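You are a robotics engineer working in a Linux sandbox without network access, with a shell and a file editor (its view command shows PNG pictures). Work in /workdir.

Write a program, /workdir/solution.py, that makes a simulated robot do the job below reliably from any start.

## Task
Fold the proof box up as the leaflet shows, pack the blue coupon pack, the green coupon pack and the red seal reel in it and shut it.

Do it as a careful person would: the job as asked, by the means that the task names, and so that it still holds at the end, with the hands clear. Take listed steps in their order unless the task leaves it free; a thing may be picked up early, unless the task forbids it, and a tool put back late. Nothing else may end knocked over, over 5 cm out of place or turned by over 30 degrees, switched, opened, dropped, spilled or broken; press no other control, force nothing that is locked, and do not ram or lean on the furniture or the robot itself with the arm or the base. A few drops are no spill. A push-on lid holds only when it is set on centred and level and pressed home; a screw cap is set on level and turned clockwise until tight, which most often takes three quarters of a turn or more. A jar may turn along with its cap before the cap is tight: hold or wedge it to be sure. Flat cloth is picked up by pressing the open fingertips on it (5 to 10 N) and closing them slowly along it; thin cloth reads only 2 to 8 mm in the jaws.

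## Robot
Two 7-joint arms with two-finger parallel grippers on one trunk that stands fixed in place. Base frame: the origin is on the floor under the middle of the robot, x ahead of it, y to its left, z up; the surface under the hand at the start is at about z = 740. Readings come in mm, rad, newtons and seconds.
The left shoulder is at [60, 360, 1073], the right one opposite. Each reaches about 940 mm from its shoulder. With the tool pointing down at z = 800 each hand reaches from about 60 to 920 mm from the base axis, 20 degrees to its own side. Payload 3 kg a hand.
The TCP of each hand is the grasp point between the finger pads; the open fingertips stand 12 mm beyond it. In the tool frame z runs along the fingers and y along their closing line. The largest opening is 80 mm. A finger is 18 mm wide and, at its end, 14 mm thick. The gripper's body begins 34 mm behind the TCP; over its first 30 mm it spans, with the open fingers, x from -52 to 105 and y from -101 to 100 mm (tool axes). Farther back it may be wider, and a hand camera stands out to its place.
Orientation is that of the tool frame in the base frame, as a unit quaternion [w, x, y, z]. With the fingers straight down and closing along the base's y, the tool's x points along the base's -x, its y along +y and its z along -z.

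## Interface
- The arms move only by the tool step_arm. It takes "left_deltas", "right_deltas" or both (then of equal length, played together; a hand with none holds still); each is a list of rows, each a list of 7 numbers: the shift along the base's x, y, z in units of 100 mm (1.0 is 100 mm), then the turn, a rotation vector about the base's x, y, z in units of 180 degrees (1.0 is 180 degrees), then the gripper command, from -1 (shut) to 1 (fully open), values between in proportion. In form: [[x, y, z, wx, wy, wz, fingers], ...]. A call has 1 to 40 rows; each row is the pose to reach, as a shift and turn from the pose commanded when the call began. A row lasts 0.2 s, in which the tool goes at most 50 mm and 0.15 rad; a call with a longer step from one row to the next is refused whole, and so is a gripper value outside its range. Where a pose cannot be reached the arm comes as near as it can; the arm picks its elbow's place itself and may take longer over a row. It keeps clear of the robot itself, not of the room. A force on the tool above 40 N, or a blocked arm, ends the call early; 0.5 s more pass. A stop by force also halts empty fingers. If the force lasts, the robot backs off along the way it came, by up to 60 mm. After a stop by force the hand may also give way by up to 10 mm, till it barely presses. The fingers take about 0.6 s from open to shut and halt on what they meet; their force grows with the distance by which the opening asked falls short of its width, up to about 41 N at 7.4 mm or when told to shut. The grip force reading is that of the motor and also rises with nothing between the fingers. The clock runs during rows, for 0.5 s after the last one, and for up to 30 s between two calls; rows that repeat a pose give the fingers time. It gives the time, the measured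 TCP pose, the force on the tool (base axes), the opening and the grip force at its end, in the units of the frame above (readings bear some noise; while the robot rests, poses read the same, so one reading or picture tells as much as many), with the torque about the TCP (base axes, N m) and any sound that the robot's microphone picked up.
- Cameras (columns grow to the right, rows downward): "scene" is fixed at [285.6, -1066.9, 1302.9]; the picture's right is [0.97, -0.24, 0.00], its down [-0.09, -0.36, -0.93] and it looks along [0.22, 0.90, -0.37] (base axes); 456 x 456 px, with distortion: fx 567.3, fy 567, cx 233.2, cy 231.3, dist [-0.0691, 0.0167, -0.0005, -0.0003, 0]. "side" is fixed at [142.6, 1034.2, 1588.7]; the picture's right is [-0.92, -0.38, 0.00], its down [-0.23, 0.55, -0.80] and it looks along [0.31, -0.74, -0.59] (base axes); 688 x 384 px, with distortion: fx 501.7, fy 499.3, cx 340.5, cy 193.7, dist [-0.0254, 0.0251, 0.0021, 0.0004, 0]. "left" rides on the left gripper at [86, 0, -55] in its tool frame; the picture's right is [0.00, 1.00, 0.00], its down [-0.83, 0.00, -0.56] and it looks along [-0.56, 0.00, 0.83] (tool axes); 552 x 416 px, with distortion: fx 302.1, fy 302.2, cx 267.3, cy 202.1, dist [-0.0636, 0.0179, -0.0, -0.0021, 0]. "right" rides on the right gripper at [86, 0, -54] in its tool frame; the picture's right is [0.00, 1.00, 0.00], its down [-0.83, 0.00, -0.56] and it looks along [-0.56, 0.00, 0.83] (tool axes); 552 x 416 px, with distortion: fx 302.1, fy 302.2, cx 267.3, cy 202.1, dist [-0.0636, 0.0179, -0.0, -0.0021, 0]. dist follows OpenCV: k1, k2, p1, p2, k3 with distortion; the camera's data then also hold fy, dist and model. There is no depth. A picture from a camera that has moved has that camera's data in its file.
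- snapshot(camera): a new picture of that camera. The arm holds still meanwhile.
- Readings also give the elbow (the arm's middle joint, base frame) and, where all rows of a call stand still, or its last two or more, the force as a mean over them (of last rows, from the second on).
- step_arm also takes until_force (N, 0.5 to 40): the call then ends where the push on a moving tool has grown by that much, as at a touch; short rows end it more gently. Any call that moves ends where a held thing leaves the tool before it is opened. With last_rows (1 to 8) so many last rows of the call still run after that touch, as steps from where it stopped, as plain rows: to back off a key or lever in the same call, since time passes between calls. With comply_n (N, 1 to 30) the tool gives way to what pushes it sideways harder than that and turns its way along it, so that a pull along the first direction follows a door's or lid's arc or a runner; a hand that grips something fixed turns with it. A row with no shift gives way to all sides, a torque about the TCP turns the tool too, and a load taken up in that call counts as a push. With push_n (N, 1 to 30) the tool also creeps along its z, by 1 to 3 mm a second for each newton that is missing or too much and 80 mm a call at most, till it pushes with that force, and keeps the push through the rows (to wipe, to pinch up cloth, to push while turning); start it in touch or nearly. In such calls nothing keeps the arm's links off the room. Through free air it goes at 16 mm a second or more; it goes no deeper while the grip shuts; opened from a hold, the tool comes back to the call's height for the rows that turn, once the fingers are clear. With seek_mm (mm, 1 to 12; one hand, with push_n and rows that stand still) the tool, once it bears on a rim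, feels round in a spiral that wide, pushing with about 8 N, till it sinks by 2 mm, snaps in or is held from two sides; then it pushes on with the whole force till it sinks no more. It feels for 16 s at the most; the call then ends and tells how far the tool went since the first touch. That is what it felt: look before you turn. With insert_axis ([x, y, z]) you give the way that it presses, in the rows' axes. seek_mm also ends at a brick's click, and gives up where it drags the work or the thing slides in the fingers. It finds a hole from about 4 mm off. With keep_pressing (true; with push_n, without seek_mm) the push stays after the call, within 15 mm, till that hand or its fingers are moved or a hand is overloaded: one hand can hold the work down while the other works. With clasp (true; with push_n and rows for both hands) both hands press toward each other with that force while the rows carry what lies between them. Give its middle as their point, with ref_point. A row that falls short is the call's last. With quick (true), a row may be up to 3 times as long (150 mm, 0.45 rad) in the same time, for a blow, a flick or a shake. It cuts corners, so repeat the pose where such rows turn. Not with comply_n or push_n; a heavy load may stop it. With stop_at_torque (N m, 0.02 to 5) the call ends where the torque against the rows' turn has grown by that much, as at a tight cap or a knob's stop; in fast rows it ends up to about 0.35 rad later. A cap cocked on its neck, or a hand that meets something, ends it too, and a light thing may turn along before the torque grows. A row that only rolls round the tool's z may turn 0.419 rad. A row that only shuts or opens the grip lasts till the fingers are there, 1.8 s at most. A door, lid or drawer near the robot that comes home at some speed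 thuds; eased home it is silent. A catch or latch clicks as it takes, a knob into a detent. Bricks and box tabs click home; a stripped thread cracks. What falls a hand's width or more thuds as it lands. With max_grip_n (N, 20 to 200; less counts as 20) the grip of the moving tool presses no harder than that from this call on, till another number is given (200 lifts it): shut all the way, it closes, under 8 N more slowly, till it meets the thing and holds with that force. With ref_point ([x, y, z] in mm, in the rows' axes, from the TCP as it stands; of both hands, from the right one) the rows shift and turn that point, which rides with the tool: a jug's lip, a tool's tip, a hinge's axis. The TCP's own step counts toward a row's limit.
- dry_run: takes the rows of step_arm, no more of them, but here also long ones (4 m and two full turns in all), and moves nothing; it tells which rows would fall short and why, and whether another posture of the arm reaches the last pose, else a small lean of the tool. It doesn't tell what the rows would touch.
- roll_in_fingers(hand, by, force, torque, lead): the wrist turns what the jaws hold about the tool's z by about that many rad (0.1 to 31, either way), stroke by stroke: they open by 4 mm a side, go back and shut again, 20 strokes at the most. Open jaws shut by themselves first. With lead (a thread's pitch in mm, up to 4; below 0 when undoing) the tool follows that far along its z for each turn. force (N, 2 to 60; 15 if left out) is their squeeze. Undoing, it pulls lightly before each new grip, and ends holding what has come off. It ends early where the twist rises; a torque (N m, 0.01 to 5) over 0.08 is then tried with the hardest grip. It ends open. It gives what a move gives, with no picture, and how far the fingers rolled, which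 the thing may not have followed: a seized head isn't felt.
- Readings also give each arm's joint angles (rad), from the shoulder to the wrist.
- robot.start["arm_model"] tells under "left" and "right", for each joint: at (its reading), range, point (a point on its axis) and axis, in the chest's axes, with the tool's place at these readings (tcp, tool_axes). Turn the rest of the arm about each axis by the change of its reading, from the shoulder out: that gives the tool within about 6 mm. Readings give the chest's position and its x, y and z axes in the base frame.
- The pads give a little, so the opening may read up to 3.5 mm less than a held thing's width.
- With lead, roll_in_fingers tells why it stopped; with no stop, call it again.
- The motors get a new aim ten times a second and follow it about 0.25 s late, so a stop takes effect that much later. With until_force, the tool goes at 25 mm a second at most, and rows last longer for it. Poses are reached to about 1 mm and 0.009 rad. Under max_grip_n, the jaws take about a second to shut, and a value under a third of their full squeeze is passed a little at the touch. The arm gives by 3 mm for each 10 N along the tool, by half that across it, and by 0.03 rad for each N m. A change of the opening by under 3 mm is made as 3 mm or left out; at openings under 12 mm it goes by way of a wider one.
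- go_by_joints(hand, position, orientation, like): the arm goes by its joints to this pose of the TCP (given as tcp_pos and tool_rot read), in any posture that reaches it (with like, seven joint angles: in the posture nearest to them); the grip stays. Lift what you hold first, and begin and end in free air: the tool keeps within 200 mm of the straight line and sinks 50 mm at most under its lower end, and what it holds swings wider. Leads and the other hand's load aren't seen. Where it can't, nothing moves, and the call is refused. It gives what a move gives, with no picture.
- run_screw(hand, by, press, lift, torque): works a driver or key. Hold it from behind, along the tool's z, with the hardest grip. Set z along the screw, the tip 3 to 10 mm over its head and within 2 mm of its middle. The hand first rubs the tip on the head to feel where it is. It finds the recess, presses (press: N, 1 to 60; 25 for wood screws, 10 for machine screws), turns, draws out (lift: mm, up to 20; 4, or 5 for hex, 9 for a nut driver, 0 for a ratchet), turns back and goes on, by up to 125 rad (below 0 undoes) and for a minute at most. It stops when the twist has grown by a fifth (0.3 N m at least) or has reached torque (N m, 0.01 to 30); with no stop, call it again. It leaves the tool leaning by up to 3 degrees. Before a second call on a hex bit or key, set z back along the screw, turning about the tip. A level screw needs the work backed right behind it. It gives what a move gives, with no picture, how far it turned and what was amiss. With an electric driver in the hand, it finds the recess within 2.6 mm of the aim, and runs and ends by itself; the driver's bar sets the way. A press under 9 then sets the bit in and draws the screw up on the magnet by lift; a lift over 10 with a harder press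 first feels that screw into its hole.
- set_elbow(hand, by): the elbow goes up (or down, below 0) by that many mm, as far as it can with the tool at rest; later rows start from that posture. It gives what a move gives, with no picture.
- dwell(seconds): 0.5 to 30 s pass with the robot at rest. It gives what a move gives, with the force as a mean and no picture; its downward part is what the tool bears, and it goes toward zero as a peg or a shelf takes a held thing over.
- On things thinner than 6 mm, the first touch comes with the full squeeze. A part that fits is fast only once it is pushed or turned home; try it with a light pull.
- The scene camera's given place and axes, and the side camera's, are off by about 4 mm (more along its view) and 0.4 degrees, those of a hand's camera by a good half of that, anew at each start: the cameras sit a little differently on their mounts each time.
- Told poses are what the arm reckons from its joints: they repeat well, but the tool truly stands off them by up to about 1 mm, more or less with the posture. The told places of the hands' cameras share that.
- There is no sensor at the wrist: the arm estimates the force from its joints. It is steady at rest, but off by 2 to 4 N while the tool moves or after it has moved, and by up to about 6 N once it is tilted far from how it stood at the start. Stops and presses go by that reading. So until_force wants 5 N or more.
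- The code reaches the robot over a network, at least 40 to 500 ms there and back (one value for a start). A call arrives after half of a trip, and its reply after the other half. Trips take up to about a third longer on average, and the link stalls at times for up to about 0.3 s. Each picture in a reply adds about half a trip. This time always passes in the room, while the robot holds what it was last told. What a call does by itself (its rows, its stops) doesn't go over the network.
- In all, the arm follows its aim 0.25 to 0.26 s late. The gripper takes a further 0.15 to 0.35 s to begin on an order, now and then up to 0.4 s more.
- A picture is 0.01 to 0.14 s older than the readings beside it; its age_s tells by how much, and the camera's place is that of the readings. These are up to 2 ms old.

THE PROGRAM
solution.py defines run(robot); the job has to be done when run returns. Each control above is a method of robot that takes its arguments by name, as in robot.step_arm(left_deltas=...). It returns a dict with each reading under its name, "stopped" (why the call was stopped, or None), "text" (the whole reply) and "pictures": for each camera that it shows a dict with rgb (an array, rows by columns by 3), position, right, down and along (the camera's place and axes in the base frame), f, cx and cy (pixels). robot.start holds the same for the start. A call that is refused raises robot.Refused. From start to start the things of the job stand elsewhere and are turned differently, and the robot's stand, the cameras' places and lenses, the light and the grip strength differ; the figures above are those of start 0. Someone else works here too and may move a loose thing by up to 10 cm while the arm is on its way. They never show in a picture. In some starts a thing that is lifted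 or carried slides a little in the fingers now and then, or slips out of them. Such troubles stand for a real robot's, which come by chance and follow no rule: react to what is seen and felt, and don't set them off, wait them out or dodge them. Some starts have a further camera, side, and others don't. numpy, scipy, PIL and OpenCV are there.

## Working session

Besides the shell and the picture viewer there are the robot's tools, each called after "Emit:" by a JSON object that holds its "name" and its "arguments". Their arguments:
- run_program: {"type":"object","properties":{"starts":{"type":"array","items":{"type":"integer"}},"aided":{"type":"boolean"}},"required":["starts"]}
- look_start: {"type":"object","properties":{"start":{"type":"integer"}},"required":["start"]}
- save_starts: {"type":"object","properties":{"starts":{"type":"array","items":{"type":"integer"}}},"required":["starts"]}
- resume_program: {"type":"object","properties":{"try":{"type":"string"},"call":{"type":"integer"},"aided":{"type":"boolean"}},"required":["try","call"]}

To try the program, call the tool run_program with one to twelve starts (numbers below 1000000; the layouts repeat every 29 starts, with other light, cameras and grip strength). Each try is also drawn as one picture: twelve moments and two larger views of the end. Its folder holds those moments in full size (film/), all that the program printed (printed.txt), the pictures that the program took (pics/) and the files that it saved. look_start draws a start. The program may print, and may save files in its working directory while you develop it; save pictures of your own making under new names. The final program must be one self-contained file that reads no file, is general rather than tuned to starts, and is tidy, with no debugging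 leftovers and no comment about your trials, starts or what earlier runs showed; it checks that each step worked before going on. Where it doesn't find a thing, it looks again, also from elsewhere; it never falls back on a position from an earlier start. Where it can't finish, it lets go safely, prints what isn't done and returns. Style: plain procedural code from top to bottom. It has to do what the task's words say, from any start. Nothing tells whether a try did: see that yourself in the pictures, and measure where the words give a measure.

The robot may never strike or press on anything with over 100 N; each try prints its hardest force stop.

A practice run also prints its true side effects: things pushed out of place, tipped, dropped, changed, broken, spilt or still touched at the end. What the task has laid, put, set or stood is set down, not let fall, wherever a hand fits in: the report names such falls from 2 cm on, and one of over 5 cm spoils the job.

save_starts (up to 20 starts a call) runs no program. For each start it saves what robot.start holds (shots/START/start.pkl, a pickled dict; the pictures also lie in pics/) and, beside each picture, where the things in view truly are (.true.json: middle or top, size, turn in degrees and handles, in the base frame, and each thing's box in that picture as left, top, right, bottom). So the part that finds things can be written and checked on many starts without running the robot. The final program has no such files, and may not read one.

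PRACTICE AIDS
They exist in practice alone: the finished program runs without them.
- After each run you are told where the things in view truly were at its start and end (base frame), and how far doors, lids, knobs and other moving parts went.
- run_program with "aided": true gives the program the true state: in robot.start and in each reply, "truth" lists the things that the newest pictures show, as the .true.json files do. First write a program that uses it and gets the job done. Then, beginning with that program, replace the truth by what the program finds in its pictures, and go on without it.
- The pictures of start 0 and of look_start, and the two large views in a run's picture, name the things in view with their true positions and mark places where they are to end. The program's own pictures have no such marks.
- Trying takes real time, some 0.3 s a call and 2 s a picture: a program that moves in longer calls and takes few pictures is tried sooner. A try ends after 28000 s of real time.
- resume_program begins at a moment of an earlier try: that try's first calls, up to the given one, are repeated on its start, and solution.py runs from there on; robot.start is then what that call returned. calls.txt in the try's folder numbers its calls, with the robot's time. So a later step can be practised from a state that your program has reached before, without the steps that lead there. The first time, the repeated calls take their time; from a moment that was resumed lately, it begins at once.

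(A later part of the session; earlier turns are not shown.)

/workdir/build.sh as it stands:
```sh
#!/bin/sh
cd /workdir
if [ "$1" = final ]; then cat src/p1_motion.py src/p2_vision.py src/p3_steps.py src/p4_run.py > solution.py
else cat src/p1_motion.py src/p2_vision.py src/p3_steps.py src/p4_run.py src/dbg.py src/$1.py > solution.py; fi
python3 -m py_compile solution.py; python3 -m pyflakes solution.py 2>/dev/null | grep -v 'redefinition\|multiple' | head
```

```bash
cd /workdir; sed -n 1,360p src/p3_steps.py
```

```text
# ---------------------------------------------------------------- looking

def look_with_both(left_pose, right_pose):
    move({LEFT: [left_pose] * 2, RIGHT: [right_pose] * 2})
    straighten_arms()
    return [look(LEFT), look(RIGHT)]


def survey():
    """Pictures of the whole table from high up, each time from slightly different places."""
    lift_hands(240)
    ahead, aside = ((0, 0), (40, 50), (-30, 25))[S.surveys % 3]
    S.surveys += 1
    views = []
    for x, y, height, lean in ((400, 360, 430, 5), (440, 150, 430, 5), (400, 230, 450, 28)):
        views += look_with_both(*[viewpoint((x + ahead, side * (y + aside), height), 180, lean) for side in (1, -1)])
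    return views


def find_box_anew(known=True):
    """Looks for the box all over the table and gives those views. One that was seen before cannot have turned far."""
    views = survey()
    searches = [((550, 0, S.box[2]), (300, 380, 60 if known else 180))]
    for middle, spread in [(S.box, (160, 160, 45))] * known + searches:
        fits = []
        for choice in S.unsure[0] if S.unsure else [{}]:
            angles = {**S.angles, **choice}
            fits.append(fit_box(views, search_box(views, angles, middle, spread), angles, list(choice)))
        box, angles, share = max(fits, key=lambda fit: fit[2])
        if share > 0.4:
            S.box, S.angles = box, angles
            return views
    raise Trouble("the box was not found")


def lift_hands(height=130):
    """Takes both hands straight up, clear of the box."""
    if min(tip(hand)[2] for hand in (LEFT, RIGHT)) < height - 10:
        move({hand: [shifted(hand, UP * max(0, height - tip(hand)[2]))] for hand in (LEFT, RIGHT)})


def overlook():
    lift_hands()
    x, y = np.clip(from_box((-55, 85, 0))[:2], (340, -180), (530, 180))
    return look_with_both(viewpoint((x, y + 130, 310), 180, 15), viewpoint((x, y - 130, 310), 180, 15))


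def may_change(*names, angles=range(0, 106, 7)):
    """Notes the creases that the next look at the box has to measure afresh."""
    S.unsure = [[{name: angle} for angle in angles] for name in names]


def locate():
    """Looks at the box and updates its pose and its creases."""
    last_seen = S.box, dict(S.angles)
    for again in (False, True):
        if again:
            find_box_anew()
        views = overlook()
        changed = {name for choices in S.unsure for name in choices[0]}
        for choices in S.unsure:
            S.angles.update(likeliest(views, choices))
        loose = [name for name in PANELS if (S.angles[name] or name in changed) and name not in S.fixed]
        box, angles, share = fit_box(views, S.box, S.angles, loose)
        if share > 0.7:
            S.box, S.angles, S.unsure = box, angles, []
            return
        S.box, S.angles = last_seen[0], dict(last_seen[1])
    raise Trouble("the box does not look as it should")


def calibrate_cameras():
    """Finds how the cameras sit on the hands, from views of the flat blank from several sides."""
    views = overlook()
    for height in (270, 150):
        views += look_with_both(viewpoint(from_box((0, 350, height)), 90, 0), viewpoint(from_box((0, -200, height)), 270, 0))
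    box, _, share = fit_box(views, S.box, S.angles, calibrate=True)
    if share < 0.85:
        raise Trouble("the views of the blank do not agree")
    S.box, S.calibrated = box, True
    locate()


def find_item_anew(name):
    place = search_item(survey(), name)
    if place is None:
        raise Trouble(f"the {name} was not found")
    S.places[name] = place


def sight_item(view, name):
    """The item's middle and the direction of its length, from a view from straight above; or None."""
    span = np.arange(-130, 130, 1.0)
    points = grid(span + S.places[name][0], span + S.places[name][1], ITEM_HEIGHT)
    colour = np.nan_to_num(from_above([view], points, lambda v: colour_of(v, name)))
    patch = np.uint8(colour > 0.5)
    for operation, size in ((cv2.MORPH_CLOSE, 3), (cv2.MORPH_OPEN, 7), (cv2.MORPH_CLOSE, 15)):
        patch = cv2.morphologyEx(patch, operation, np.ones((size, size), np.uint8))
    contours = cv2.findContours(patch, cv2.RETR_EXTERNAL, cv2.CHAIN_APPROX_NONE)[0]
    contours = [contour for contour in contours if 700 < cv2.contourArea(cv2.convexHull(contour)) < 4000]
    if not contours:
        return None
    (j, i), (along, across), angle = cv2.minAreaRect(max(contours, key=cv2.contourArea))
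    return points[0, 0, :2] + (i, j), 90 - angle - (90 if along > across else 0)


# ---------------------------------------------------------------- handling the items

def stand_by(hand):
    """Takes a hand out of the other one's way."""
    go(hand, on_table((430, 440 if hand == LEFT else -440, 250), tool(180), 80))


def sight_closely(hand, name):
    """Looks at the item from above until the camera is right over it. Gives the direction of its length."""
    for _ in range(3):
        heading = 0 if np.linalg.norm(from_shoulder(hand, S.places[name])) > 540 else 180
        go(hand, *[viewpoint((*S.places[name], 210), heading, 34)] * 2)
        found = sight_item(look(hand), name)
        if found is None:
            break
        off = np.linalg.norm(found[0] - S.places[name])
        S.places[name] = found[0]
        if off < 12:
            return found[1]
    S.lost.add(name)
    raise Trouble(f"the {name} is not where it was")


def pick(name):
    """Grips the item and gives the hand that holds it."""
    if name in S.lost:
        find_item_anew(name)
        S.lost.remove(name)
    hand, item = LEFT if S.places[name][1] > 0 else RIGHT, ITEMS[name]
    lift_hands()
    stand_by(other(hand))
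    length_along = sight_closely(hand, name)
    least = 65 if hand == LEFT else 115
    heading = 180 if "reel" in name else (length_along - least) % 180 + least
    x, y = from_shoulder(hand, S.places[name])
    lean = np.interp(np.hypot(x, y), [260, 335, 770, 860], [15, 0, 0, -25])
    axes = tool(heading, np.degrees(np.arctan2(y, x)), lean)
    on_card = np.all(abs(to_box((*S.places[name], 0))[:2] - (0, 105)) < (100, 200))
    width, low = item.width + (9 if on_card else 22), 6 + CARD * on_card + 30 * abs(axes[2, 1])

    def over(height, width):
        return on_table((*S.places[name], height), axes, width)

    go(hand, over(110, 80), over(low + 55, 80), over(low + 55, 80))
    found = sight_item(look(hand), name)
    if found is None or np.linalg.norm(found[0] - S.places[name]) > 20:
        raise Trouble(f"the {name} has moved")
    go(hand, over(low + 40, width), over(low + 30, width), over(low + 22, width))
    if touch(hand, over(low, width), push=12, step=5):
        raise Trouble(f"the fingers did not get round the {name}")
    go(hand, *[over(low, 0)] * 4, max_grip_n=30)
    if abs(opening(hand) - item.width + 1) > 4:
        raise Trouble(f"the {name} is not in the fingers")
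    S.held = (hand, name, axes)
    return hand


def set_down(place, axes, floor, carry):
    """Carries the held item with its underside `carry` above the table and sets it down."""
    hand, name, _ = S.held
    go(hand, shifted(hand, UP * (carry + 6 - tip(hand)[2])), step=25)
    go(hand, *[on_table((*place, carry + 6), axes, 0)] * 2, step=30)
    if opening(hand) < ITEMS[name].width - 6:
        raise Trouble(f"the {name} slipped out")
    go(hand, on_table((*place, min(carry + 6, floor + 58)), axes, 0), step=15)
    touch(hand, on_table((*place, floor + 2), axes, 0), step=4)
    S.places[name], S.held = np.array(place), None
    grip(hand, ITEMS[name].width + 7, max_grip_n=200)
    go(hand, shifted(hand, UP * 110), step=25)


def box_height():
    return max((PRISMS[name] @ rotation.T + shift)[:, 2].max() for name, (rotation, shift) in fold_up(S.box, S.angles).items())


def pack(name):
    """Sets an item on its seat in the tray and notes how far off it has come to lie."""
    S.off_seat.pop(name, None)
    locate()
    hand = pick(name)
    over_lid = to_box((*S.places[name], 0))[1] > 90
    set_down(from_box((*ITEMS[name].seat, 0))[:2], tool(180 + S.box[2]), CARD, box_height() + 18 if over_lid else 68)
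    length_along = sight_closely(hand, name)
    askew = 0 if "reel" in name else abs((length_along - S.box[2] + 90) % 180 - 90)
    S.off_seat[name] = max(*abs(to_box((*S.places[name], 0))[:2] - ITEMS[name].seat) / (1, 1.5), askew / 1.5)
    locate()


# ---------------------------------------------------------------- laying the blank out

WORK_Y = -114


def work_pose():
    """Where the blank is to lie: square to the robot, with room for the hands on both long sides."""
    beyond = S.clutter[:, (YS > WORK_Y - 130) & (YS < WORK_Y + 340)].any(1) & (XS > S.edge + 150)
    farthest = XS[beyond].min(initial=900) - 200
    return np.array([max(min(max(500, S.edge + 160), farthest, 570), S.edge + 110, 400), WORK_Y, 0])


def room_around_work():
    """Each cell's distance from all that the blank and the hands will pass over."""
    way = [footprint(S.box + (S.goal - S.box) * t, 145, -195, 340) for t in np.linspace(0, 1, 9)]
    return np.min(way + [footprint(S.goal, 165, -235, 365)], axis=0)


def in_the_way(name):
    return room_around_work().flat[distance_from(S.places[name]).argmin()] < ITEMS[name].radius


def park(name):
    """Sets an item aside at the nearest place that is roomy, or else as roomy as can be."""
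    radius, place = ITEMS[name].radius, S.places[name]
    margins = [cv2.distanceTransform(np.uint8(~S.clutter), cv2.DIST_L2, 5) * CELL - 25, room_around_work() - 20]
    margins += [distance_from(S.places[neighbour]) - ITEMS[neighbour].radius - 10 for neighbour in ITEMS.keys() - {name}]
    in_reach = ((XS > max(S.edge + radius + 15, 300)) & (XS < 790))[:, None] & (YS * place[1] > 0) & (abs(YS) < 560)
    room = np.where(in_reach, np.minimum(np.min(margins, axis=0) - radius, 0), -np.inf)
    if room.max() < -35:
        raise Trouble(f"there is no free place for the {name}")
    i, j = np.unravel_index((distance_from(place) - 30 * room).argmin(), room.shape)
    hand = pick(name)
    set_down((XS[i], YS[j]), tool(180 if room[i, j] < 0 else heading_of(hand, S.aim[hand][1])), 0, 30)


def lies_well(slack=1.0):
    return np.all(abs(S.box - S.goal) < np.array([7, 15, 3]) * slack)


def slide_box():
    """Slides the box to its place with a fingertip of each hand pressed lightly on it.

    A hand that moves away from the robot leans ahead, so that its fingers trail and do not dig in.
    """
    spots = np.array([(x, y, CARD) for y in range(-150, 291, 20) for x in (0, -50, 50)], float)
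    if box_height() > 15:
        spots = spots[(spots[:, 0] == 0) & (spots[:, 1] > 25)]
    spots = spots[from_box(spots)[:, 0] > max(S.edge + 30, 300)]
    rights, lefts = (spots[np.linalg.norm(from_shoulder(hand, from_box(spots)), axis=1) < 760] for hand in (RIGHT, LEFT))
    pairs = [(abs(b[1] - a[1] - 360) + abs(a[1] + b[1] - 140) / 4 + abs(a[0]) + abs(b[0]), tuple(a), tuple(b))
             for a in rights for b in lefts if from_box(b)[1] - from_box(a)[1] > 130 and b[1] - a[1] > 255]
    if not pairs:
        raise Trouble("the box is out of reach")
    spots = dict(zip((RIGHT, LEFT), min(pairs)[1:]))

    leans = {hand: 15 * (from_box(spot, S.goal)[0] > from_box(spot)[0]) for hand, spot in spots.items()}
    corners = {hand: (-9 if leans[hand] else 0, 0, 12) for hand in spots}

    def over(hand, box, height):
        return on_table(from_box((*spots[hand][:2], height), box), tool(180, 0, leans[hand]), 0, corners[hand])

    move({hand: [over(hand, S.box, 130), over(hand, S.box, 16)] for hand in spots})
    move({hand: [over(hand, S.box, 7)] for hand in spots}, step=4)
    for hand in spots:
        if not touch(hand, over(hand, S.box, -3)):
            raise Trouble("the box was not felt")
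    way = [S.box + (S.goal - S.box) * t for t in np.linspace(0, 1.1, 7)]
    move({hand: [over(hand, box, tip(hand, corners[hand])[2]) for box in way[:1] * 3 + way] for hand in spots}, step=4, push_n=9)
    S.box = S.goal.copy()
    move({hand: [shifted(hand, UP * 17)] for hand in spots}, step=6)
    for hand in spots:
        resync(hand)
    locate()


# ---------------------------------------------------------------- folding

def hold(hand, x, y, heading, lean_to, lean, width=80, top=CARD):
    """Pins the box to the table with the fingertips."""
    axes = tool(heading, lean_to, lean)
    at = (9 * np.round(toward(heading) @ toward(lean_to)), 0, 12)
    go(hand, on_box((x, y, top + 77), axes, width, at), on_box((x, y, top + 11), axes, width, at))
    go(hand, on_box((x, y, top + 4), axes, width, at), step=4)
    if not touch(hand, on_box((x, y, top - 6), axes, width, at)):
        raise Trouble("the box was not felt")
    press(hand)


def pry(hand, holder, hinge, out, length, heading, raised=0, push=10, width=46, gap=7):
    """Gets a finger under the edge of a panel that lies flat on the table.

    One finger pushes against the edge and lifts it by friction; the hand then rolls and turns so
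    that the other finger takes over lower down. Gives a function for that finger's poses:
    out from the hinge, up, how far the hand has come square again (0 to 1), and its lean.
    """
    normal, along = toward(out), toward(out + 90)
    upright = tool(heading, out, 0.5)
    half, lift, spring = width / 2 + 14, 7.5, push / 1.8
    first = (-9 * np.sign(toward(heading) @ normal), half * np.sign(upright[:, 1] @ along), 12)
    second = (first[0], -first[1], 12)
    skew, drop = np.degrees(2.5 / half), lift - 1.2

    def pose(finger, radius, height, yaw, roll, lean=0):
        axes = turn(along, lean) @ turn(normal, np.degrees(roll / (2 * half))) @ turn(UP, yaw) @ upright
        point = (*hinge, 0) + normal * radius + UP * height + along * (half if finger is first else -half)
        return on_box(point, axes, width, finger)

    def lifting(radius, height, roll=-1):
        return pose(first, radius, height, skew, roll)

    def under(outward, height, square, lean):
        rest = 1 - square
        return pose(second, outward + (slack - spring) * rest, floor + height, -skew * rest, drop * rest, lean)

    go(hand, lifting(length + gap, 45), lifting(length + gap, 12))
    go(hand, lifting(length + gap, 4), step=4)
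    on_the_table = touch(hand, lifting(length + gap, -5))
    floor = tip(hand, first)[2] + 0.4
    if not on_the_table and raised < 12:
        go(hand, lifting(length + gap, 14), lifting(length - 18, 14), lifting(length - 18, 7), step=8)
        touch(hand, lifting(length - 18, -1))
        floor = tip(hand, first)[2] + 0.4 - CARD
        go(hand, lifting(length - 18, 12), lifting(length + gap, 12), lifting(length + gap, 4), step=8)
    go(hand, lifting(length + gap - 1, floor))
    idle = force(hand)
    press(holder)
    if raised >= 12:
        floor, slack = max(floor, 0), spring - 4
        return under
    radius = length - 3
    for tries_left in (3, 2, 1, 0):
        go(hand, lifting(radius, floor), step=2)
        missing = push - (force(hand) - idle) @ turn(UP, S.box[2]) @ normal
        if missing < 1.5 or not tries_left:
            break
        radius -= min(3.5, missing / 1.8)
    if missing > push - 2:
        raise Trouble("the panel's edge was not felt")
    slack = radius + spring - length
    for height in (2, 4.5, lift):
        radius = slack + np.sqrt((length - spring) ** 2 - (0.85 * height) ** 2)
        go(hand, lifting(radius, floor + height, height - 1.2), step=2)
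    go(hand, pose(first, radius, floor + lift, skew / 2, drop), pose(first, radius, floor + lift, 0, drop))
    go(hand, pose(second, radius, floor + 1.2, -skew / 2, drop), pose(second, radius, floor + 1.2, -skew, drop))
    return under


def raising(under, length, angle, lean=0):
    """The pose of a finger that bears a pried panel at this angle."""
    cos, sin = cos_sin(angle)
    square = np.clip((angle - 25) / 45, 0, 1)
    overlap = 5.3 + 4.2 * square
    back_cos, back_sin = cos_sin(max(angle, 90 - lean))
    return under(length * cos + 1.5 * sin - overlap * back_cos,
                 length * sin - overlap * back_sin + 1.5 * max(0, -cos), square, lean)


def fold(name, hand, holder, hinge, length, heading, most, lean=28, seconds=6):
    """Folds a panel up and on to the angle `most`, from which it springs back to stand."""
    may_change(name)
    raised = S.angles[name]
    under = pry(hand, holder, hinge, PANELS[name][2], length, heading, raised)
    for angle in np.degrees(6.5 / length) + np.array([4, 9, 15, 22]):
```

```bash
cd /workdir; sed -n 361,701p src/p3_steps.py
```

```text
        if angle > raised - 10:
            go(hand, raising(under, length, angle), step=3)
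    angles = [40, 48, 56, 64, 72, 81, 90, *np.linspace(100, most, 9)]
    way = [raising(under, length, angle, np.interp(angle, [32, 64, 90, 130], [0, 0.65, 0.85, 1]) * lean) for angle in angles]
    go(hand, *[pose for angle, pose in zip(angles, way) if angle > raised - 10], step=8)
    wait(seconds)
    go(hand, *way[-2:5:-1], under(length * 0.6, length * 0.8, 1, 20), under(length * 0.6 + 15, 80, 1, 20), step=12)
    let_up(holder)


def fold_lengthwise(name, x, y, length, most, seconds):
    """Folds a side or a wing; the hands stand one behind the other and lean apart."""
    sign = 1 if name.startswith("far") else -1
    far = LEFT if from_box((0, y, 0))[1] > 0 else RIGHT
    hand, holder = (far, other(far)) if sign > 0 else (other(far), far)
    out = 90 - 90 * sign
    aside = {LEFT: 130, RIGHT: -130}
    ready = {hand: (sign * (x + length + 5), 60, tool(180, out, 12)), holder: (-sign * 50, 80, tool(180, out + 180, 20))}
    move({h: [on_box((at, y + aside[h], 130), axes, 60), on_box((at, y + aside[h] / 2, 80), axes, 60), on_box((at, y, z), axes, 60)]
          for h, (at, z, axes) in ready.items()})
    hold(holder, -sign * 40, y, 180, out + 180, 20)
    fold(name, hand, holder, (sign * x, y), length, 180, most, seconds=seconds)
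    move({h: [shifted(h, UP * (85 - tip(h)[2])), shifted(h, (0, aside[h], 130 - tip(h)[2]))] for h in aside})
    locate()


SIDES = ("near side", "far side")
WINGS = ("near wing", "far wing")


def fold_side(name):
    fold_lengthwise(name, 91.5, 0, 48, 154, 10)


def fold_wing(name):
    fold_lengthwise(name, 87, 228, 40, 158, 6)


def turn_ear_in(sign_x, sign_y):
    """Pushes an ear in with the shut fingers, then squeezes it against its side so that it stays."""
    most = 152 if sign_y > 0 else 143

    def pose(inward, onward, width, height=32):
        lean = np.clip(-inward / 2, 0, 15) if sign_x < 0 else 0
        return on_box((sign_x * (91.5 - inward), sign_y * (83 + onward), height), tool(270, 0, lean), width)

    def face(angle, radius):
        cos, sin = cos_sin(angle)
        return radius * sin - 1.5 * cos, radius * cos + 1.5 * sin + 9

    go(RIGHT, pose(-38, 42, 0, 90), pose(-38, 42, 0, 54))
    go(RIGHT, pose(-38, 42, 0), step=12)
    way = [pose(-27, 42, 0)] + [pose(face(angle, 34)[0] - 14, face(angle, 34)[1], 0) for angle in range(0, 91, 15)]
    go(RIGHT, *way, pose(10, 11.5, 0))
    grip(RIGHT, 70)
    way = []
    for angle, radius, gap in ((100, 43, 25), (110, 41, 18), (120, 39, 12), (128, 38, 8), (136, 38, 5),
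                               (143, 38, 3), (min(149, most), 38, 2), (most, 38, 1.5)):
        inward, onward = face(angle, radius)
        middle, width = (inward - gap) / 2, inward + gap
        way.append(pose(middle, onward, width))
    go(RIGHT, *way, way[-1], way[-1])
    wait(3)
    go(RIGHT, *[pose(middle, onward, width + 12)] * 2,
       *[pose(middle + 20 * t, onward, width + 12 + (68 - width) * t) for t in (0.25, 0.5, 0.75, 1, 1, 1)])
    go(RIGHT, shifted(RIGHT, UP * 58))


EARS = {"near back ear": (-1, 1), "far back ear": (1, 1), "far front ear": (1, -1), "near front ear": (-1, -1)}


def ears_out():
    return [name for name in EARS if S.angles[name] < 50]


def fold_ears():
    move({LEFT: [on_box((0, 285, 130), tool(90, 90, 20), 80)], RIGHT: [on_box((-60, -30, 130), tool(270), 0)]})
    hold(LEFT, 0, 280, 90, 90, 20)
    may_change(*ears_out(), angles=(0, 15, 40, 90))
    S.fixed.update(EARS)
    for name in ears_out():
        turn_ear_in(*EARS[name])
        S.angles[name] = 90
    let_up(LEFT)
    locate()


FRONT = ("front wall", "wall top", "inner wall")


def raise_front():
    """Lifts the front wall and what hangs on it off the table."""
    move({LEFT: [on_box((0, 100, 130), tool(180), 0)], RIGHT: [on_box((0, -210, 130), tool(270), 80)]})
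    hold(LEFT, 0, 30, 180, 90, 8, width=0)
    may_change("front wall")
    under = pry(RIGHT, LEFT, (0, -86.5), 270, 103.8, 270, push=8, width=80)
    for angle in (5.5, 8, 12, 17):
        go(RIGHT, raising(under, 103.8, angle), step=3)
    go(RIGHT, *[raising(under, 103.8 - angle / 15, angle) for angle in range(24, 61, 6)], step=8)
    go(RIGHT, shifted(RIGHT, (0, -64, 5)), step=10)
    let_up(LEFT)
    locate()


def roll_front():
    """Stands the front wall up, turns its top over the ears and latches the inner wall's tabs."""
    move({LEFT: [on_box((0, 215, 130), tool(90, 90, 20), 80)], RIGHT: [on_box((0, -220, 130), tool(180), 0)]})
    hold(LEFT, 0, 200, 90, 90, 20)
    may_change(*FRONT)

    def pose(y, height, width, lean=0):
        return on_box((0, y, height), tool(180, 270, lean), width, (0, width / 2, 12))

    def face(angle, radius):
        cos, sin = cos_sin(angle)
        cos_half, sin_half = cos_sin(angle / 2)
        return -86.5 + 6.8 * sin_half + radius * sin - 1.5 * cos, 49.5 + 6.8 * cos_half + radius * cos + 1.5 * sin

    go(RIGHT, pose(-220, 110, 0, 15), pose(-220, 25, 0, 15))
    go(RIGHT, pose(-215, 10, 0, 15), step=8)
    way = []
    for angle in range(10, 91, 8):
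        cos, sin = cos_sin(angle)
        way.append(pose(-100.5 - 100 * cos - 1.5 * sin, max(10, 100 * sin - 13), 0, 15 * min(1, (90 - angle) / 30)))
    go(RIGHT, *way)
    way = [face(angle, 32 + angle / 8) for angle in range(10, 91, 10)]
    go(RIGHT, *[pose(y - 14, height, 0) for y, height in way])
    go(RIGHT, *[pose(*face(90, 31), width) for width in (15, 30, 45, 56, 56, 56, 56)])
    way = []
    for angle, gap, radius in ((100, 16, 32), (110, 12, 33), (120, 8, 34), (130, 5, 35),
                               (140, 3, 37), (148, 2, 39), (154, 2, 41), (158, 2, 42)):
        y, height = face(angle, radius)
        way.append(pose(y, height, y + 88 + gap))
    for _ in range(8):
        if not go(RIGHT, *way, until_force=16, step=4):
            break
        passed = sum(position[2] > measured(RIGHT)[0][2] for position, _, _ in way)
        way = way[max(0, passed - 1):]
        go(RIGHT, shifted(RIGHT, UP * 3))
    let_up(LEFT)
    go(RIGHT, pose(-57, 12, 33), pose(-57, 8.5, 33), pose(-57, 8.5, 33), step=2)
    go(RIGHT, *[pose(width - 89, 8.5, width) for width in (28, 28, 23, 23, 18, 18, 14, 14)])
    for _ in range(6):
        if not latched():
            with suppress(Trouble):
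                latch()
    grip(RIGHT, 80)
    rise(RIGHT, 75)
    S.angles.update(dict.fromkeys(FRONT, 90))
    if latched():
        S.angles.update(dict.fromkeys(SIDES, 89.5))
        S.fixed.update(FRONT + SIDES)
        may_change()
    locate()


def latch():
    """The jaws bring the tabs to their slots and hold them there lightly while the palm presses them home."""
    go(RIGHT, *[on_box((0, -83, 9.5), tool(180), 16)] * 2, max_grip_n=200)
    grip(RIGHT, 0)
    grip(RIGHT, 0, max_grip_n=20)
    touch(RIGHT, shifted(RIGHT, -UP * 18), push=28)
    grip(RIGHT, 13, max_grip_n=200)
    touch(RIGHT, shifted(RIGHT, -UP * 12), push=22)


def latched():
    """Each of the inner wall's two tabs clicks as it takes."""
    return S.clicks >= 2


LID_STATES = [{"back wall": wall, "lid": lid} for wall, lid in
              ((2, 4), (12, 6), (25, 12), (40, 25), (10, 45), (50, 45), (65, 55), (85, 35), (85, 60), (90, 75), (90, 90))]


def hold_tray():
    height = max(130, box_height() + 30)
    move({LEFT: [on_box((0, 340, height), tool(90), 46)], RIGHT: [on_box((0, -115, height), tool(270, 270, 40), 80)]})
    hold(RIGHT, 0, -85, 270, 270, 40, top=51)
    S.unsure = [LID_STATES]


def behind_lid(outward, height, _square, lean):
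    return on_box((0, 86.5 + outward, height), tool(90, 90, lean), 46, (-9, 0, 12))


def bearing(length, angle, overlap, under=behind_lid):
    """The pose of the fingers that bear the lid at this angle, `overlap` in from the lid's end."""
    wall_cos, wall_sin = cos_sin(np.interp(angle, [0, 30, 90, 130, 180], [0, 18, 64, 88, 90]))
    cos, sin = cos_sin(angle)
    lean = np.interp(angle, [2, 8, 14, 20, 90, 130, 150, 180], [0, 10, 30, 45, 45, 30, 15, 8])
    back_cos, back_sin = cos_sin(max(angle, 90 - lean))
    return under(48 * wall_cos + length * cos + 1.5 * sin - overlap * back_cos,
                 1 + 48 * wall_sin + length * sin - 1.5 * cos - overlap * back_sin,
                 np.clip((angle - 18) / 12, 0, 1), lean)


def lid_angle():
    return S.angles["back wall"] + S.angles["lid"]


def start_lid(length, gap):
    """Gets the fingertips under the lid's end and raises it a little. Deeper in, it would butt on the pads' ledge."""
    if lid_angle() > 57 or 48 * cos_sin(S.angles["back wall"])[1] + length * cos_sin(lid_angle())[1] > 18:
        go(LEFT, behind_lid(length + 80, 80, 1, 25), behind_lid(length + 80, 22, 1, 25))
        go(LEFT, behind_lid(length + 70, 11, 1, 25), behind_lid(length + 43, 11, 1, 25), step=8)
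        go(LEFT, *[bearing(length, angle, 12) for angle in (12, 14, 17, 20, 25, 30)], step=10)
    else:
        under = pry(LEFT, RIGHT, (0, 86.5), 90, 48 + length, 90, push=6.5, gap=gap)
        for angle in (4, 7, 10):
            go(LEFT, bearing(length, angle, 5.5, under), step=5)
        go(LEFT, *[bearing(length, angle, 5.5, under) for angle in (12, 14, 17, 20)],
           bearing(length, 25, 9, under), bearing(length, 30, 12, under), step=10)


def back_wall_seen():
    """How far the back wall has come up with the lid that the fingers bear; the lid's own crease may give instead."""
    _, y, z = tip(LEFT, (-9, 0, 12))
    choices = [{"back wall": wall, "lid": np.degrees(np.arctan2(z - 48 * sin - 1.5, y - 48 * cos - 88)) - wall}
               for wall in range(15, 86, 5) for cos, sin in [cos_sin(wall)]]
    seen = likeliest([look(LEFT), look(RIGHT)], choices + LID_STATES[:5])
    if seen not in choices:
        raise Trouble("the lid has slipped off the fingers")
    return seen["back wall"]


def swing_back_wall_up(length, gap):
    """Raises the back wall by swinging the lid, and tells whether it followed. If not, the fingers end behind it."""
    if lid_angle() >= 85:
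        go(LEFT, behind_lid(120, 130, 1, 35), behind_lid(75, 35, 1, 35))
        return False
    start_lid(length, gap)
    bent = (S.angles["lid"] / 14) ** 2
    for angles, least in (((40, 50, 60, 70, 70), 38), ((80, 90, 97, 105, 105), 68)):
        go(LEFT, *[bearing(length, angle, np.interp(angle, [45, 70], [12, 20]) + bent) for angle in angles], step=20)
        if back_wall_seen() < least:
            go(LEFT, behind_lid(43, length - 34, 1, 45), behind_lid(43, 80, 1, 45), behind_lid(46, 35, 1, 35), step=12)
            return False
    go(LEFT, bearing(length, 115, 20), bearing(length, 125, 20), step=20)
    return True


def push_back_wall_up():
    """Takes the wall up by the lid's crease, then pushes it upright."""
    go(LEFT, *[behind_lid(*np.multiply(cos_sin(angle), 48) + (1.5, 18.5), 1, 35) for angle in range(20, 71, 10)],
       behind_lid(10, 44, 1, 35), behind_lid(1, 43, 1, 35), step=6)
    wait(3)


def lid_lies_back():
    return abs(S.angles["back wall"]) + abs(S.angles["lid"]) < 20


def fold_back_wall():
    """Stands the back wall up, then lays the lid back to have its wings and flap folded."""
    hold_tray()
    if not S.wall_folded:
        if swing_back_wall_up(202, 7):
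            back = [bearing(202, angle, 20) for angle in range(115, 44, -10)]
        else:
            push_back_wall_up()
            back = [behind_lid(60, 45, 1, 35)]
        S.wall_folded = True
        go(LEFT, *back, on_box((0, 360, 130), tool(90, 90, 30), 46), step=30)
    arc = [np.multiply(cos_sin(angle), 190 + angle / 3) + (86.5, 3) for angle in range(100, 9, -15)]
    go(LEFT, on_box((0, 360, 275), tool(90), 80), on_box((0, arc[0][0], 275), tool(90), 80))
    go(LEFT, *[on_box((0, y, height), tool(90), 80) for y, height in arc], on_box((0, 275, 12), tool(90), 80), step=25)
    touch(LEFT, on_box((0, 275, -3), tool(90), 80), push=10)
    wait(4)
    rise(LEFT, 60)
    let_up(RIGHT)
    S.angles.update(LID_STATES[0])
    locate()


def fold_flap():
    """The flap is left a little open, so that it springs against the front wall and keeps the lid shut."""
    move({LEFT: [on_box((0, 355, 130), tool(90), 46)], RIGHT: [on_box((0, 170, 130), tool(270, 270, 15), 80)]})
    hold(RIGHT, 0, 200, 270, 270, 15)
    fold("flap", LEFT, RIGHT, (0, 297.7), 38.8, 90, 120, lean=22)
    locate()


def lid_at(*angles):
    """Poses of the fingers on the lid, near its hinge, where they leave room for the other hand at the flap."""
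    return [bearing(164, angle, 100) for angle in angles]


def before_flap(y, height):
    return on_box((0, y, height), tool(270, 270, 40), 80, (-9, 0, 12))


def swing_lid():
    """Brings the lid over the tray. The back wall has to stand first, or the wings catch on the ears."""
    hold_tray()
    if swing_back_wall_up(164, 28):
        onward = [bearing(164, angle, 20) for angle in (133, 142, 150, 158)]
    else:
        push_back_wall_up()
        go(LEFT, behind_lid(1, 50, 1, 35), behind_lid(-10, 78, 1, 35), behind_lid(-30, 85, 1, 30), behind_lid(-49, 96, 1, 25), step=6)
        onward = lid_at(143, 150, 157)
    let_up(RIGHT)
    go(RIGHT, before_flap(-145, 90))
    go(LEFT, *onward, step=8)


def tuck_flap():
    """One hand bears down on the lid while the other nudges the flap on till it drops in behind the front wall."""
    go(LEFT, *lid_at(161), step=8)
    go(RIGHT, before_flap(-110, 90), before_flap(-90, 86), before_flap(-78, 76), step=4)
    move({LEFT: lid_at(164), RIGHT: [before_flap(-74, 64.5)]}, step=2)
    go(LEFT, *lid_at(168, 173, 173), step=1.5)
    for y in range(-72, -49, 2):
        if measured(LEFT)[0][2] - S.aim[LEFT][0][2] < 4:
            go(RIGHT, before_flap(y - 16, 66), before_flap(-135, 90), step=4)
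            return
        go(RIGHT, *[before_flap(y, 64.5)] * 2)
    raise Trouble("the flap does not go in")


def shut():
    """Swings the lid over, tucks its flap in and presses it level with the front wall."""
    if lid_angle() < 140:
        swing_lid()
    else:
        move({LEFT: [behind_lid(20, 170, 1, 20)], RIGHT: [before_flap(-170, 190), before_flap(-135, 90)]})
    S.unsure = [LID_STATES, [{"flap": angle} for angle in (25, 45, 65, 90)]]
    if lid_angle() < 168:
        tuck_flap()
    move({LEFT: lid_at(177, 177), RIGHT: [before_flap(-160, 110), before_flap(-230, 150)]}, step=10)
    wait(5)
    go(LEFT, behind_lid(-70, 75, 1, 8), on_box((0, -76, 75), tool(90), 46), on_box((0, -76, 62), tool(90), 46), step=20)
    touch(LEFT, on_box((0, -76, 45), tool(90), 46), push=15)
    wait(5)
    let_up(LEFT)
    S.angles.update(LID_STATES[-1], flap=90)
    locate()


def is_shut():
    return lid_angle() > 176
```

```bash
cd /workdir; cat src/p4_run.py; cat src/dbg.py; cat src/t2.py src/t3.py
```

```text
# ---------------------------------------------------------------- the job

def let_go():
    """After a trouble: puts back what a hand still holds, and draws the fingers out and up."""
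    for hand in (LEFT, RIGHT):
        resync(hand)
    if S.held:
        hand, name, axes = S.held
        S.lost.add(name)
        if opening(hand) > ITEMS[name].width - 6:
            with suppress(Trouble):
                set_down(S.places[name], axes, 0, max(tip(hand)[2], 30))
        if S.held and opening(hand) > ITEMS[name].width - 6:
            with suppress(Trouble):
                touch(hand, shifted(hand, UP * (4 - tip(hand)[2])), step=4)
        S.held = None
    for hand in (LEFT, RIGHT):
        with suppress(Trouble):
            grip(hand, min(80, opening(hand) + 10), max_grip_n=200)
            if tip(hand)[2] < 200:
                position, axes, width = S.aim[hand]
                go(hand, (position - 45 * axes[:, 2], axes, width), step=10)
        resync(hand)
    with suppress(Trouble):
        lift_hands(240)


def persist(done, step, *arguments, tries=4, squarely=True):
    """Repeats a step until it is seen to be done; tells whether it is."""
    for _ in range(tries):
        try:
            if S.troubled:
                locate()
                S.troubled = False
            if done():
                return True
            if squarely and not lies_well(1.5):
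                for _ in range(3):
                    if not lies_well():
                        slide_box()
            step(*arguments)
        except Trouble as trouble:
            print(f"{' '.join((step.__name__, *arguments)).replace('_', ' ')}: {trouble}")
            let_go()
            S.troubled = True
    with suppress(Trouble):
        if S.troubled:
            locate()
            S.troubled = False
    return not S.troubled and done()


def begin(robot):
    S.robot, S.reply, S.mirror = robot, robot.start, np.ones(3)
    S.aim = {hand: (*measured(hand), min(80, opening(hand))) for hand in (LEFT, RIGHT)}
    S.mount, S.grey = {LEFT: np.zeros(6), RIGHT: np.zeros(6)}, {}
    S.box, S.angles, S.fixed, S.unsure = np.zeros(3), dict.fromkeys(PANELS, 0.0), set(), []
    S.places, S.lost, S.off_seat, S.held = {}, set(), {}, None
    S.clicks, S.surveys = 0, 0
    S.troubled = S.calibrated = S.wall_folded = False


def take_stock():
    """Finds the blank, the items, the table's edge and what else stands about."""
    views = find_box_anew(known=False)
    if cos_sin(S.box[2])[0] < 0:
        set_mirror(-S.mirror[1])
        views = find_box_anew(known=False)
    S.box[2] = (S.box[2] + 180) % 360 - 180
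    S.box = fit_box(views, S.box, S.angles, calibrate=True)[0]
    S.places = {name: search_item(views, name) for name in ITEMS}
    for name in ITEMS:
        if S.places[name] is None:
            find_item_anew(name)
    S.edge = table_edge(views)
    S.clutter = clutter(views)
    S.goal = work_pose()
    locate()


def do_the_job():
    """Gives what could not be done, or None."""
    for tries_left in (2, 1, 0):
        try:
            take_stock()
            break
        except Trouble as trouble:
            if not tries_left:
                return f"{trouble}; nothing is folded or packed"
    for name in ITEMS:
        persist(lambda: not in_the_way(name), park, name, squarely=False)
    persist(lies_well, slide_box, tries=5, squarely=False)
    persist(lambda: S.calibrated, calibrate_cameras, tries=2)

    for name in SIDES:
        if not persist(lambda: S.angles[name] > 80, fold_side, name):
            return f"the {name} is not up; the box is not folded, packed or shut"
    if not persist(lambda: not ears_out(), fold_ears):
        return "the ears are not in; the box is not folded, packed or shut"
    if not persist(lambda: S.angles["front wall"] > 9, raise_front):
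        return "the front wall is not up; the box is not folded, packed or shut"
    if not persist(latched, roll_front, tries=3) and S.angles["front wall"] < 84:
        return "the front wall is not latched; the box is not folded, packed or shut"
    persist(lambda: S.wall_folded and lid_lies_back(), fold_back_wall, tries=3)
    for name in WINGS:
        if not persist(lambda: S.angles[name] > 82, fold_wing, name):
            return f"the lid's {name} is not folded; the box is not packed or shut"
    if not persist(lambda: S.angles["flap"] > 55, fold_flap, squarely=False):
        return "the lid's flap is not folded; the box is not packed or shut"

    for name in ITEMS:
        persist(lambda: S.off_seat.get(name, np.inf) < 5, pack, name, squarely=False)
        if S.off_seat.get(name, np.inf) > 20:
            return f"the {name} is not in the box; the box is not shut"
    if not persist(is_shut, shut, tries=3, squarely=False):
        return "the lid is not shut"
    return None if latched() else "the front wall's tabs were not heard to latch"


def run(robot):
    begin(robot)
    left_undone = do_the_job()
    with suppress(Trouble):
        lift_hands(200)
    print(f"Not done: {left_undone}." if left_undone else "The box is folded, packed and shut.")

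# ---------------------------------------------------------------- DEBUG (not part of the final file)
import pickle, traceback, sys
np.set_printoptions(suppress=True, precision=1, linewidth=150)
D = SimpleNamespace(T={}, n=0, log=[], seen=set(), calls=0, elbows=False)
import builtins
def print(*a):
    with open('dbg.txt','a') as f: builtins.print(*a,file=f)
    if str(a[0]).startswith(('RESULT','ABORTED')): builtins.print(*a)
def _caller():
    names=[f.name for f in traceback.extract_stack() if f.filename==__file__ and not f.name.startswith('_') and f.name not in('run','move','go','touch','step_arm','snapshot','dwell','<module>','<lambda>','<listcomp>','<dictcomp>','attempt','call','look','look_with_both','overlook')]
    return '/'.join(names[-3:])
def elbow_swing(hand):
    shoulder = np.array(S.robot.start["arm_model"][arm(hand)]["point"][0]) + S.reply["chest position"]
    reach = np.cross(np.array(S.reply[arm(hand) + "_tcp_pos"]) - shoulder, UP)
    return abs((S.reply[arm(hand) + "_elbow"] - shoulder) @ reach) / np.linalg.norm(reach)
class _Proxy:
    def __init__(s, robot): s.r=robot; s.start=dict(robot.start); s.start.setdefault('arm_model',{'left':{'point':[[60,360,0]]},'right':{'point':[[60,-360,0]]}}); s.Refused=robot.Refused; s._note(robot.start)
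    def _note(s, r):
        if r.get('truth'):
            D.seen=set()
            for t in r['truth']:
                n=t['name'].replace('proof box ',''); D.T[n]=t; D.seen.add(n)
    def __getattr__(s, name):
        def call(**kw):
            r=getattr(s.r,name)(**kw); s._note(r); D.calls+=1
            if name=='snapshot':
                D.n+=1
                pic={k:v for k,v in r['pictures'][kw['camera']].items() if k!='rgb'}
                D.log.append(dict(call=D.calls,cam=kw['camera'],pic=pic,truth=r.get('truth'),who=_caller(),mirror=S.mirror[1],box=np.array(S.box),angles=dict(getattr(S,'angles',{})),
                                  reply={k:v for k,v in S.reply.items() if k not in('pictures','truth','text','arm_model')}))
                pickle.dump(D.log,open('log.pkl','wb'))
            elif name=='step_arm':
                extra=[l for l in r['text'].split('\n') if not l.startswith(('time','left_','right_','chest','stopped','left joints','right joints','stops so far','truth'))]
                bad='out of reach' in r['text'] or (r['stopped'] and 'as much' not in r['stopped'])
                if bad or any('thud' in l or 'click' in l for l in extra):
                    print(f"  #{D.calls} [{r['time']:.0f}] {_caller()}", (r['stopped'] or '')[:100], *[l[:160] for l in extra], *[(h[0],np.array(r[h+'_tcp_pos']).round().tolist(),r[h+'_force']) for h in ('left','right') if h+'_deltas' in kw])
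            if name=='go_by_joints': print(f'  #{D.calls} go_by_joints',kw['hand'],r['stopped'] or '')
            if D.elbows and name!='snapshot' and name!='dry_run' and 'left_elbow' in r:
                S.reply=r
                for h in (LEFT,RIGHT):
                    e=elbow_swing(h)
                    if abs(e-D.sw.get(h,0))>70: print(f'  #{D.calls} {_caller()} {name} {h} elbow swing {e:.0f}',r[arm(h)+'_joint angles']); D.sw[h]=e
            return r
        return call
_PIV={'right side':(91.5,0),'left side':(-91.5,0),'front wall':(0,-86.5),'back wall':(0,86.5)}
def _truebox():
    T={n:D.T[n] for n in D.seen}; m=S.mirror[1]
    P=[(0,0)] if 'proof box' in T else []; Q=[T['proof box']['centre'][:2]] if P else []
    for n in _PIV:
        if n in T: P.append(_PIV[n]); Q.append(T[n]['pivot'][:2])
    if 'lid' in T and abs(T.get('back wall',{'now':9})['now'])<3: P.append((0,134.5)); Q.append(T['lid']['pivot'][:2])
    if 'lid flap' in T and abs(T['lid flap']['pivot'][2]-741.5)<8: P.append((0,297.7)); Q.append(T['lid flap']['pivot'][:2])
    if len(P)<3: return None
    P=np.array(P,float)@[1,1j]; Q=np.array(Q,float)@[1,1j]
    e=np.sum((Q-Q.mean())*np.conj(P-P.mean())); e/=abs(e); o=Q.mean()-e*P.mean(); yaw=np.degrees(np.angle(e))
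    if m<0: yaw=(180-yaw+180)%360-180
    return np.array([o.real,o.imag*m,yaw])
def _state():
    return ' '.join((''.join(x[0] for x in k.split()) if k!='lid' else k)+'=%d'%round(t['now']) for k,t in sorted(D.T.items()) if 'now' in t and k in D.seen and abs(t['now'])>0.6)
_begin=begin
def begin(robot):
    P=_Proxy(robot)
    if 'left_tcp_pos' not in P.start: P.start.update({k:v for k,v in robot.dwell(seconds=0.5).items() if k!='pictures'}); D.calls+=1
    _begin(P)
_locate=locate
def locate():
    try: v=_locate()
    finally:
        t=_truebox(); ab=lambda k:(''.join(x[0] for x in k.split()) if k not in('lid','flap') else k)
        tr={k:x for k,x in (y.split('=') for y in _state().split())}; new=' '.join(f'{k}={x}' for k,x in tr.items() if abs(int(x)-int(D.tr.get(k,0)))>1); D.tr.update(tr)
        print(f'#{D.calls} {_caller().replace("/locate","").replace("do_the_job/","").replace("persist/","")}:',S.box,'err',(S.box-t) if t is not None else '','|',' '.join('%s=%d'%(ab(k),round(a)) for k,a in S.angles.items() if a and k not in S.fixed),'| TRUE',new)
        D.states[D.calls]=pickle.loads(pickle.dumps({k:v for k,v in vars(S).items() if k not in('robot','reply')})); pickle.dump(D.states,open('states.pkl','wb'))
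    return v
D.states={}; D.sw={}; D.tr={}
_sight_closely=sight_closely
def sight_closely(hand,name):
    r=_sight_closely(hand,name); t=D.T.get(name)
    print(f'  #{D.calls} sight {name[:4]}',S.places[name],round(r),'err',(S.places[name]-np.array(t['centre'][:2])*S.mirror[:2],round(t['centre'][2]),round((r-t['yaw']*S.mirror[1]+90)%180-90) if 'yaw' in t else '') if t else '')
    return r
_let_go=let_go
def let_go():
    e=sys.exc_info()[1]
    print('  TROUBLE',D.calls,[(f.name,f.lineno) for f in traceback.extract_tb(e.__traceback__)][1:] if e else ''); S.robot.r.snapshot(camera='scene'); D.calls+=1
    D.troubles+=1
    if D.troubles>D.max_troubles: raise SystemExit
    _let_go()
D.troubles=0; D.max_troubles=4
_take_stock=take_stock
def take_stock():
    _take_stock(); print('stock: goal',S.goal,'edge',S.edge,{k[:4]:v.round().tolist() for k,v in S.places.items()})
def _resume(robot,run,call,**more):
    global take_stock,in_the_way
    D.calls=call; begin(robot); st=pickle.load(open(f'/workdir/runs/{run}/states.pkl','rb'))[call]; vars(S).update(st); vars(S).update(more)
    take_stock=lambda:None
    if S.calibrated: in_the_way=lambda n:False
def _peek(h,tag=''):
    look(h); print('  peek',D.calls,tag,_truebox(),_state(),'tilt',D.T.get('proof box',{}).get('tilt'),force(LEFT),force(RIGHT))
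def _fine(h,tag=''):
    look(h); T=D.T; print('  fine',D.calls,tag,' '.join('%s=%.1f'%(''.join(x[0] for x in k.split()),t['now']) for k,t in sorted(T.items()) if 'now' in t and k in D.seen and abs(t['now'])>3),'| tip',tip(other(h)),'w',opening(other(h)),S.reply[arm(other(h))+'_grip_force'],force(other(h)),'clicks',S.clicks)
def _job():
    try: print('RESULT',do_the_job()); lift_hands(200)
    except SystemExit: print('ABORTED')
def _trace(hand,eye,names,scene=False):
    """peek after each move of `hand` made inside the named functions"""
    global move
    inner=move
    def traced(ways,**kw):
        r=inner(ways,**kw)
        st=[f for f in traceback.extract_stack() if f.name in names]
        if st and list(ways)==[hand] and sum(f.name=='traced' for f in traceback.extract_stack())==1:
            _fine(eye,f'L{st[-1].lineno} {"STOP" if r else ""}')
            if scene: S.robot.r.snapshot(camera='scene'); D.calls+=1
        return r
    move=traced
def _lidtrace(names):
    global move
    inner=move
    def traced(ways,**kw):
        try: r=inner(ways,**kw)
        finally:
            st=[f for f in traceback.extract_stack() if f.name in names]
            if st and sum(f.name=='traced' for f in traceback.extract_stack())==1 and not any(f.name in('start_lid','hold_tray','locate') for f in traceback.extract_stack()):
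                S.robot.snapshot(camera='scene'); T=D.T; m=S.mirror
                g=lambda n:(round(T[n]['now'],1) if n in D.seen else None)
                pv=lambda n:(to_box((np.array(T[n]['pivot'])-UP*740)*m)[1:] if n in D.seen else None)
                print(f'  {D.calls} L{st[-1].lineno}',list(ways)[0][0],'bw',_bw(),'lid',g('lid'),'lf',g('lid flap'),'ears',g('left back ear'),g('right back ear'),'tilt',T.get('proof box',{}).get('tilt'),'fwY',pv('front wall'),'flaphinge',pv('lid flap'),'L',tip(LEFT,(-9,0,12))[1:],force(LEFT)[1:],'R',tip(RIGHT,(-9,0,12))[1:],force(RIGHT)[1:])
        return r
    move=traced
def _bw():
    """back wall angle from the truth, also where the wall itself is not in view"""
    T=D.T
    if 'back wall' in D.seen: return round(T['back wall']['now'],1)
    if 'lid' in D.seen: return round(float(np.degrees(np.arcsin(np.clip((T['lid']['pivot'][2]-741.5)/48,-1,1)))))
_back_wall_seen=back_wall_seen
def back_wall_seen():
    r=_back_wall_seen(); print(f'  #{D.calls} back_wall_seen',r,'true',_bw(),D.T['lid']['now']); D.checks+=1; return 0 if D.checks==D.force_fallback else r
D.force_fallback=0; D.checks=0
def run(robot):
    begin(robot); _job()
def run(robot):
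    _resume(robot,'091_start4',439)
    D.force_fallback=1
    _lidtrace(['shut','swing_lid','tuck_flap'])
    print('RESULT',persist(is_shut, shut, tries=2, squarely=False))
```

```bash
cd /workdir; ./build.sh t2; nproc
```

```text
2
```

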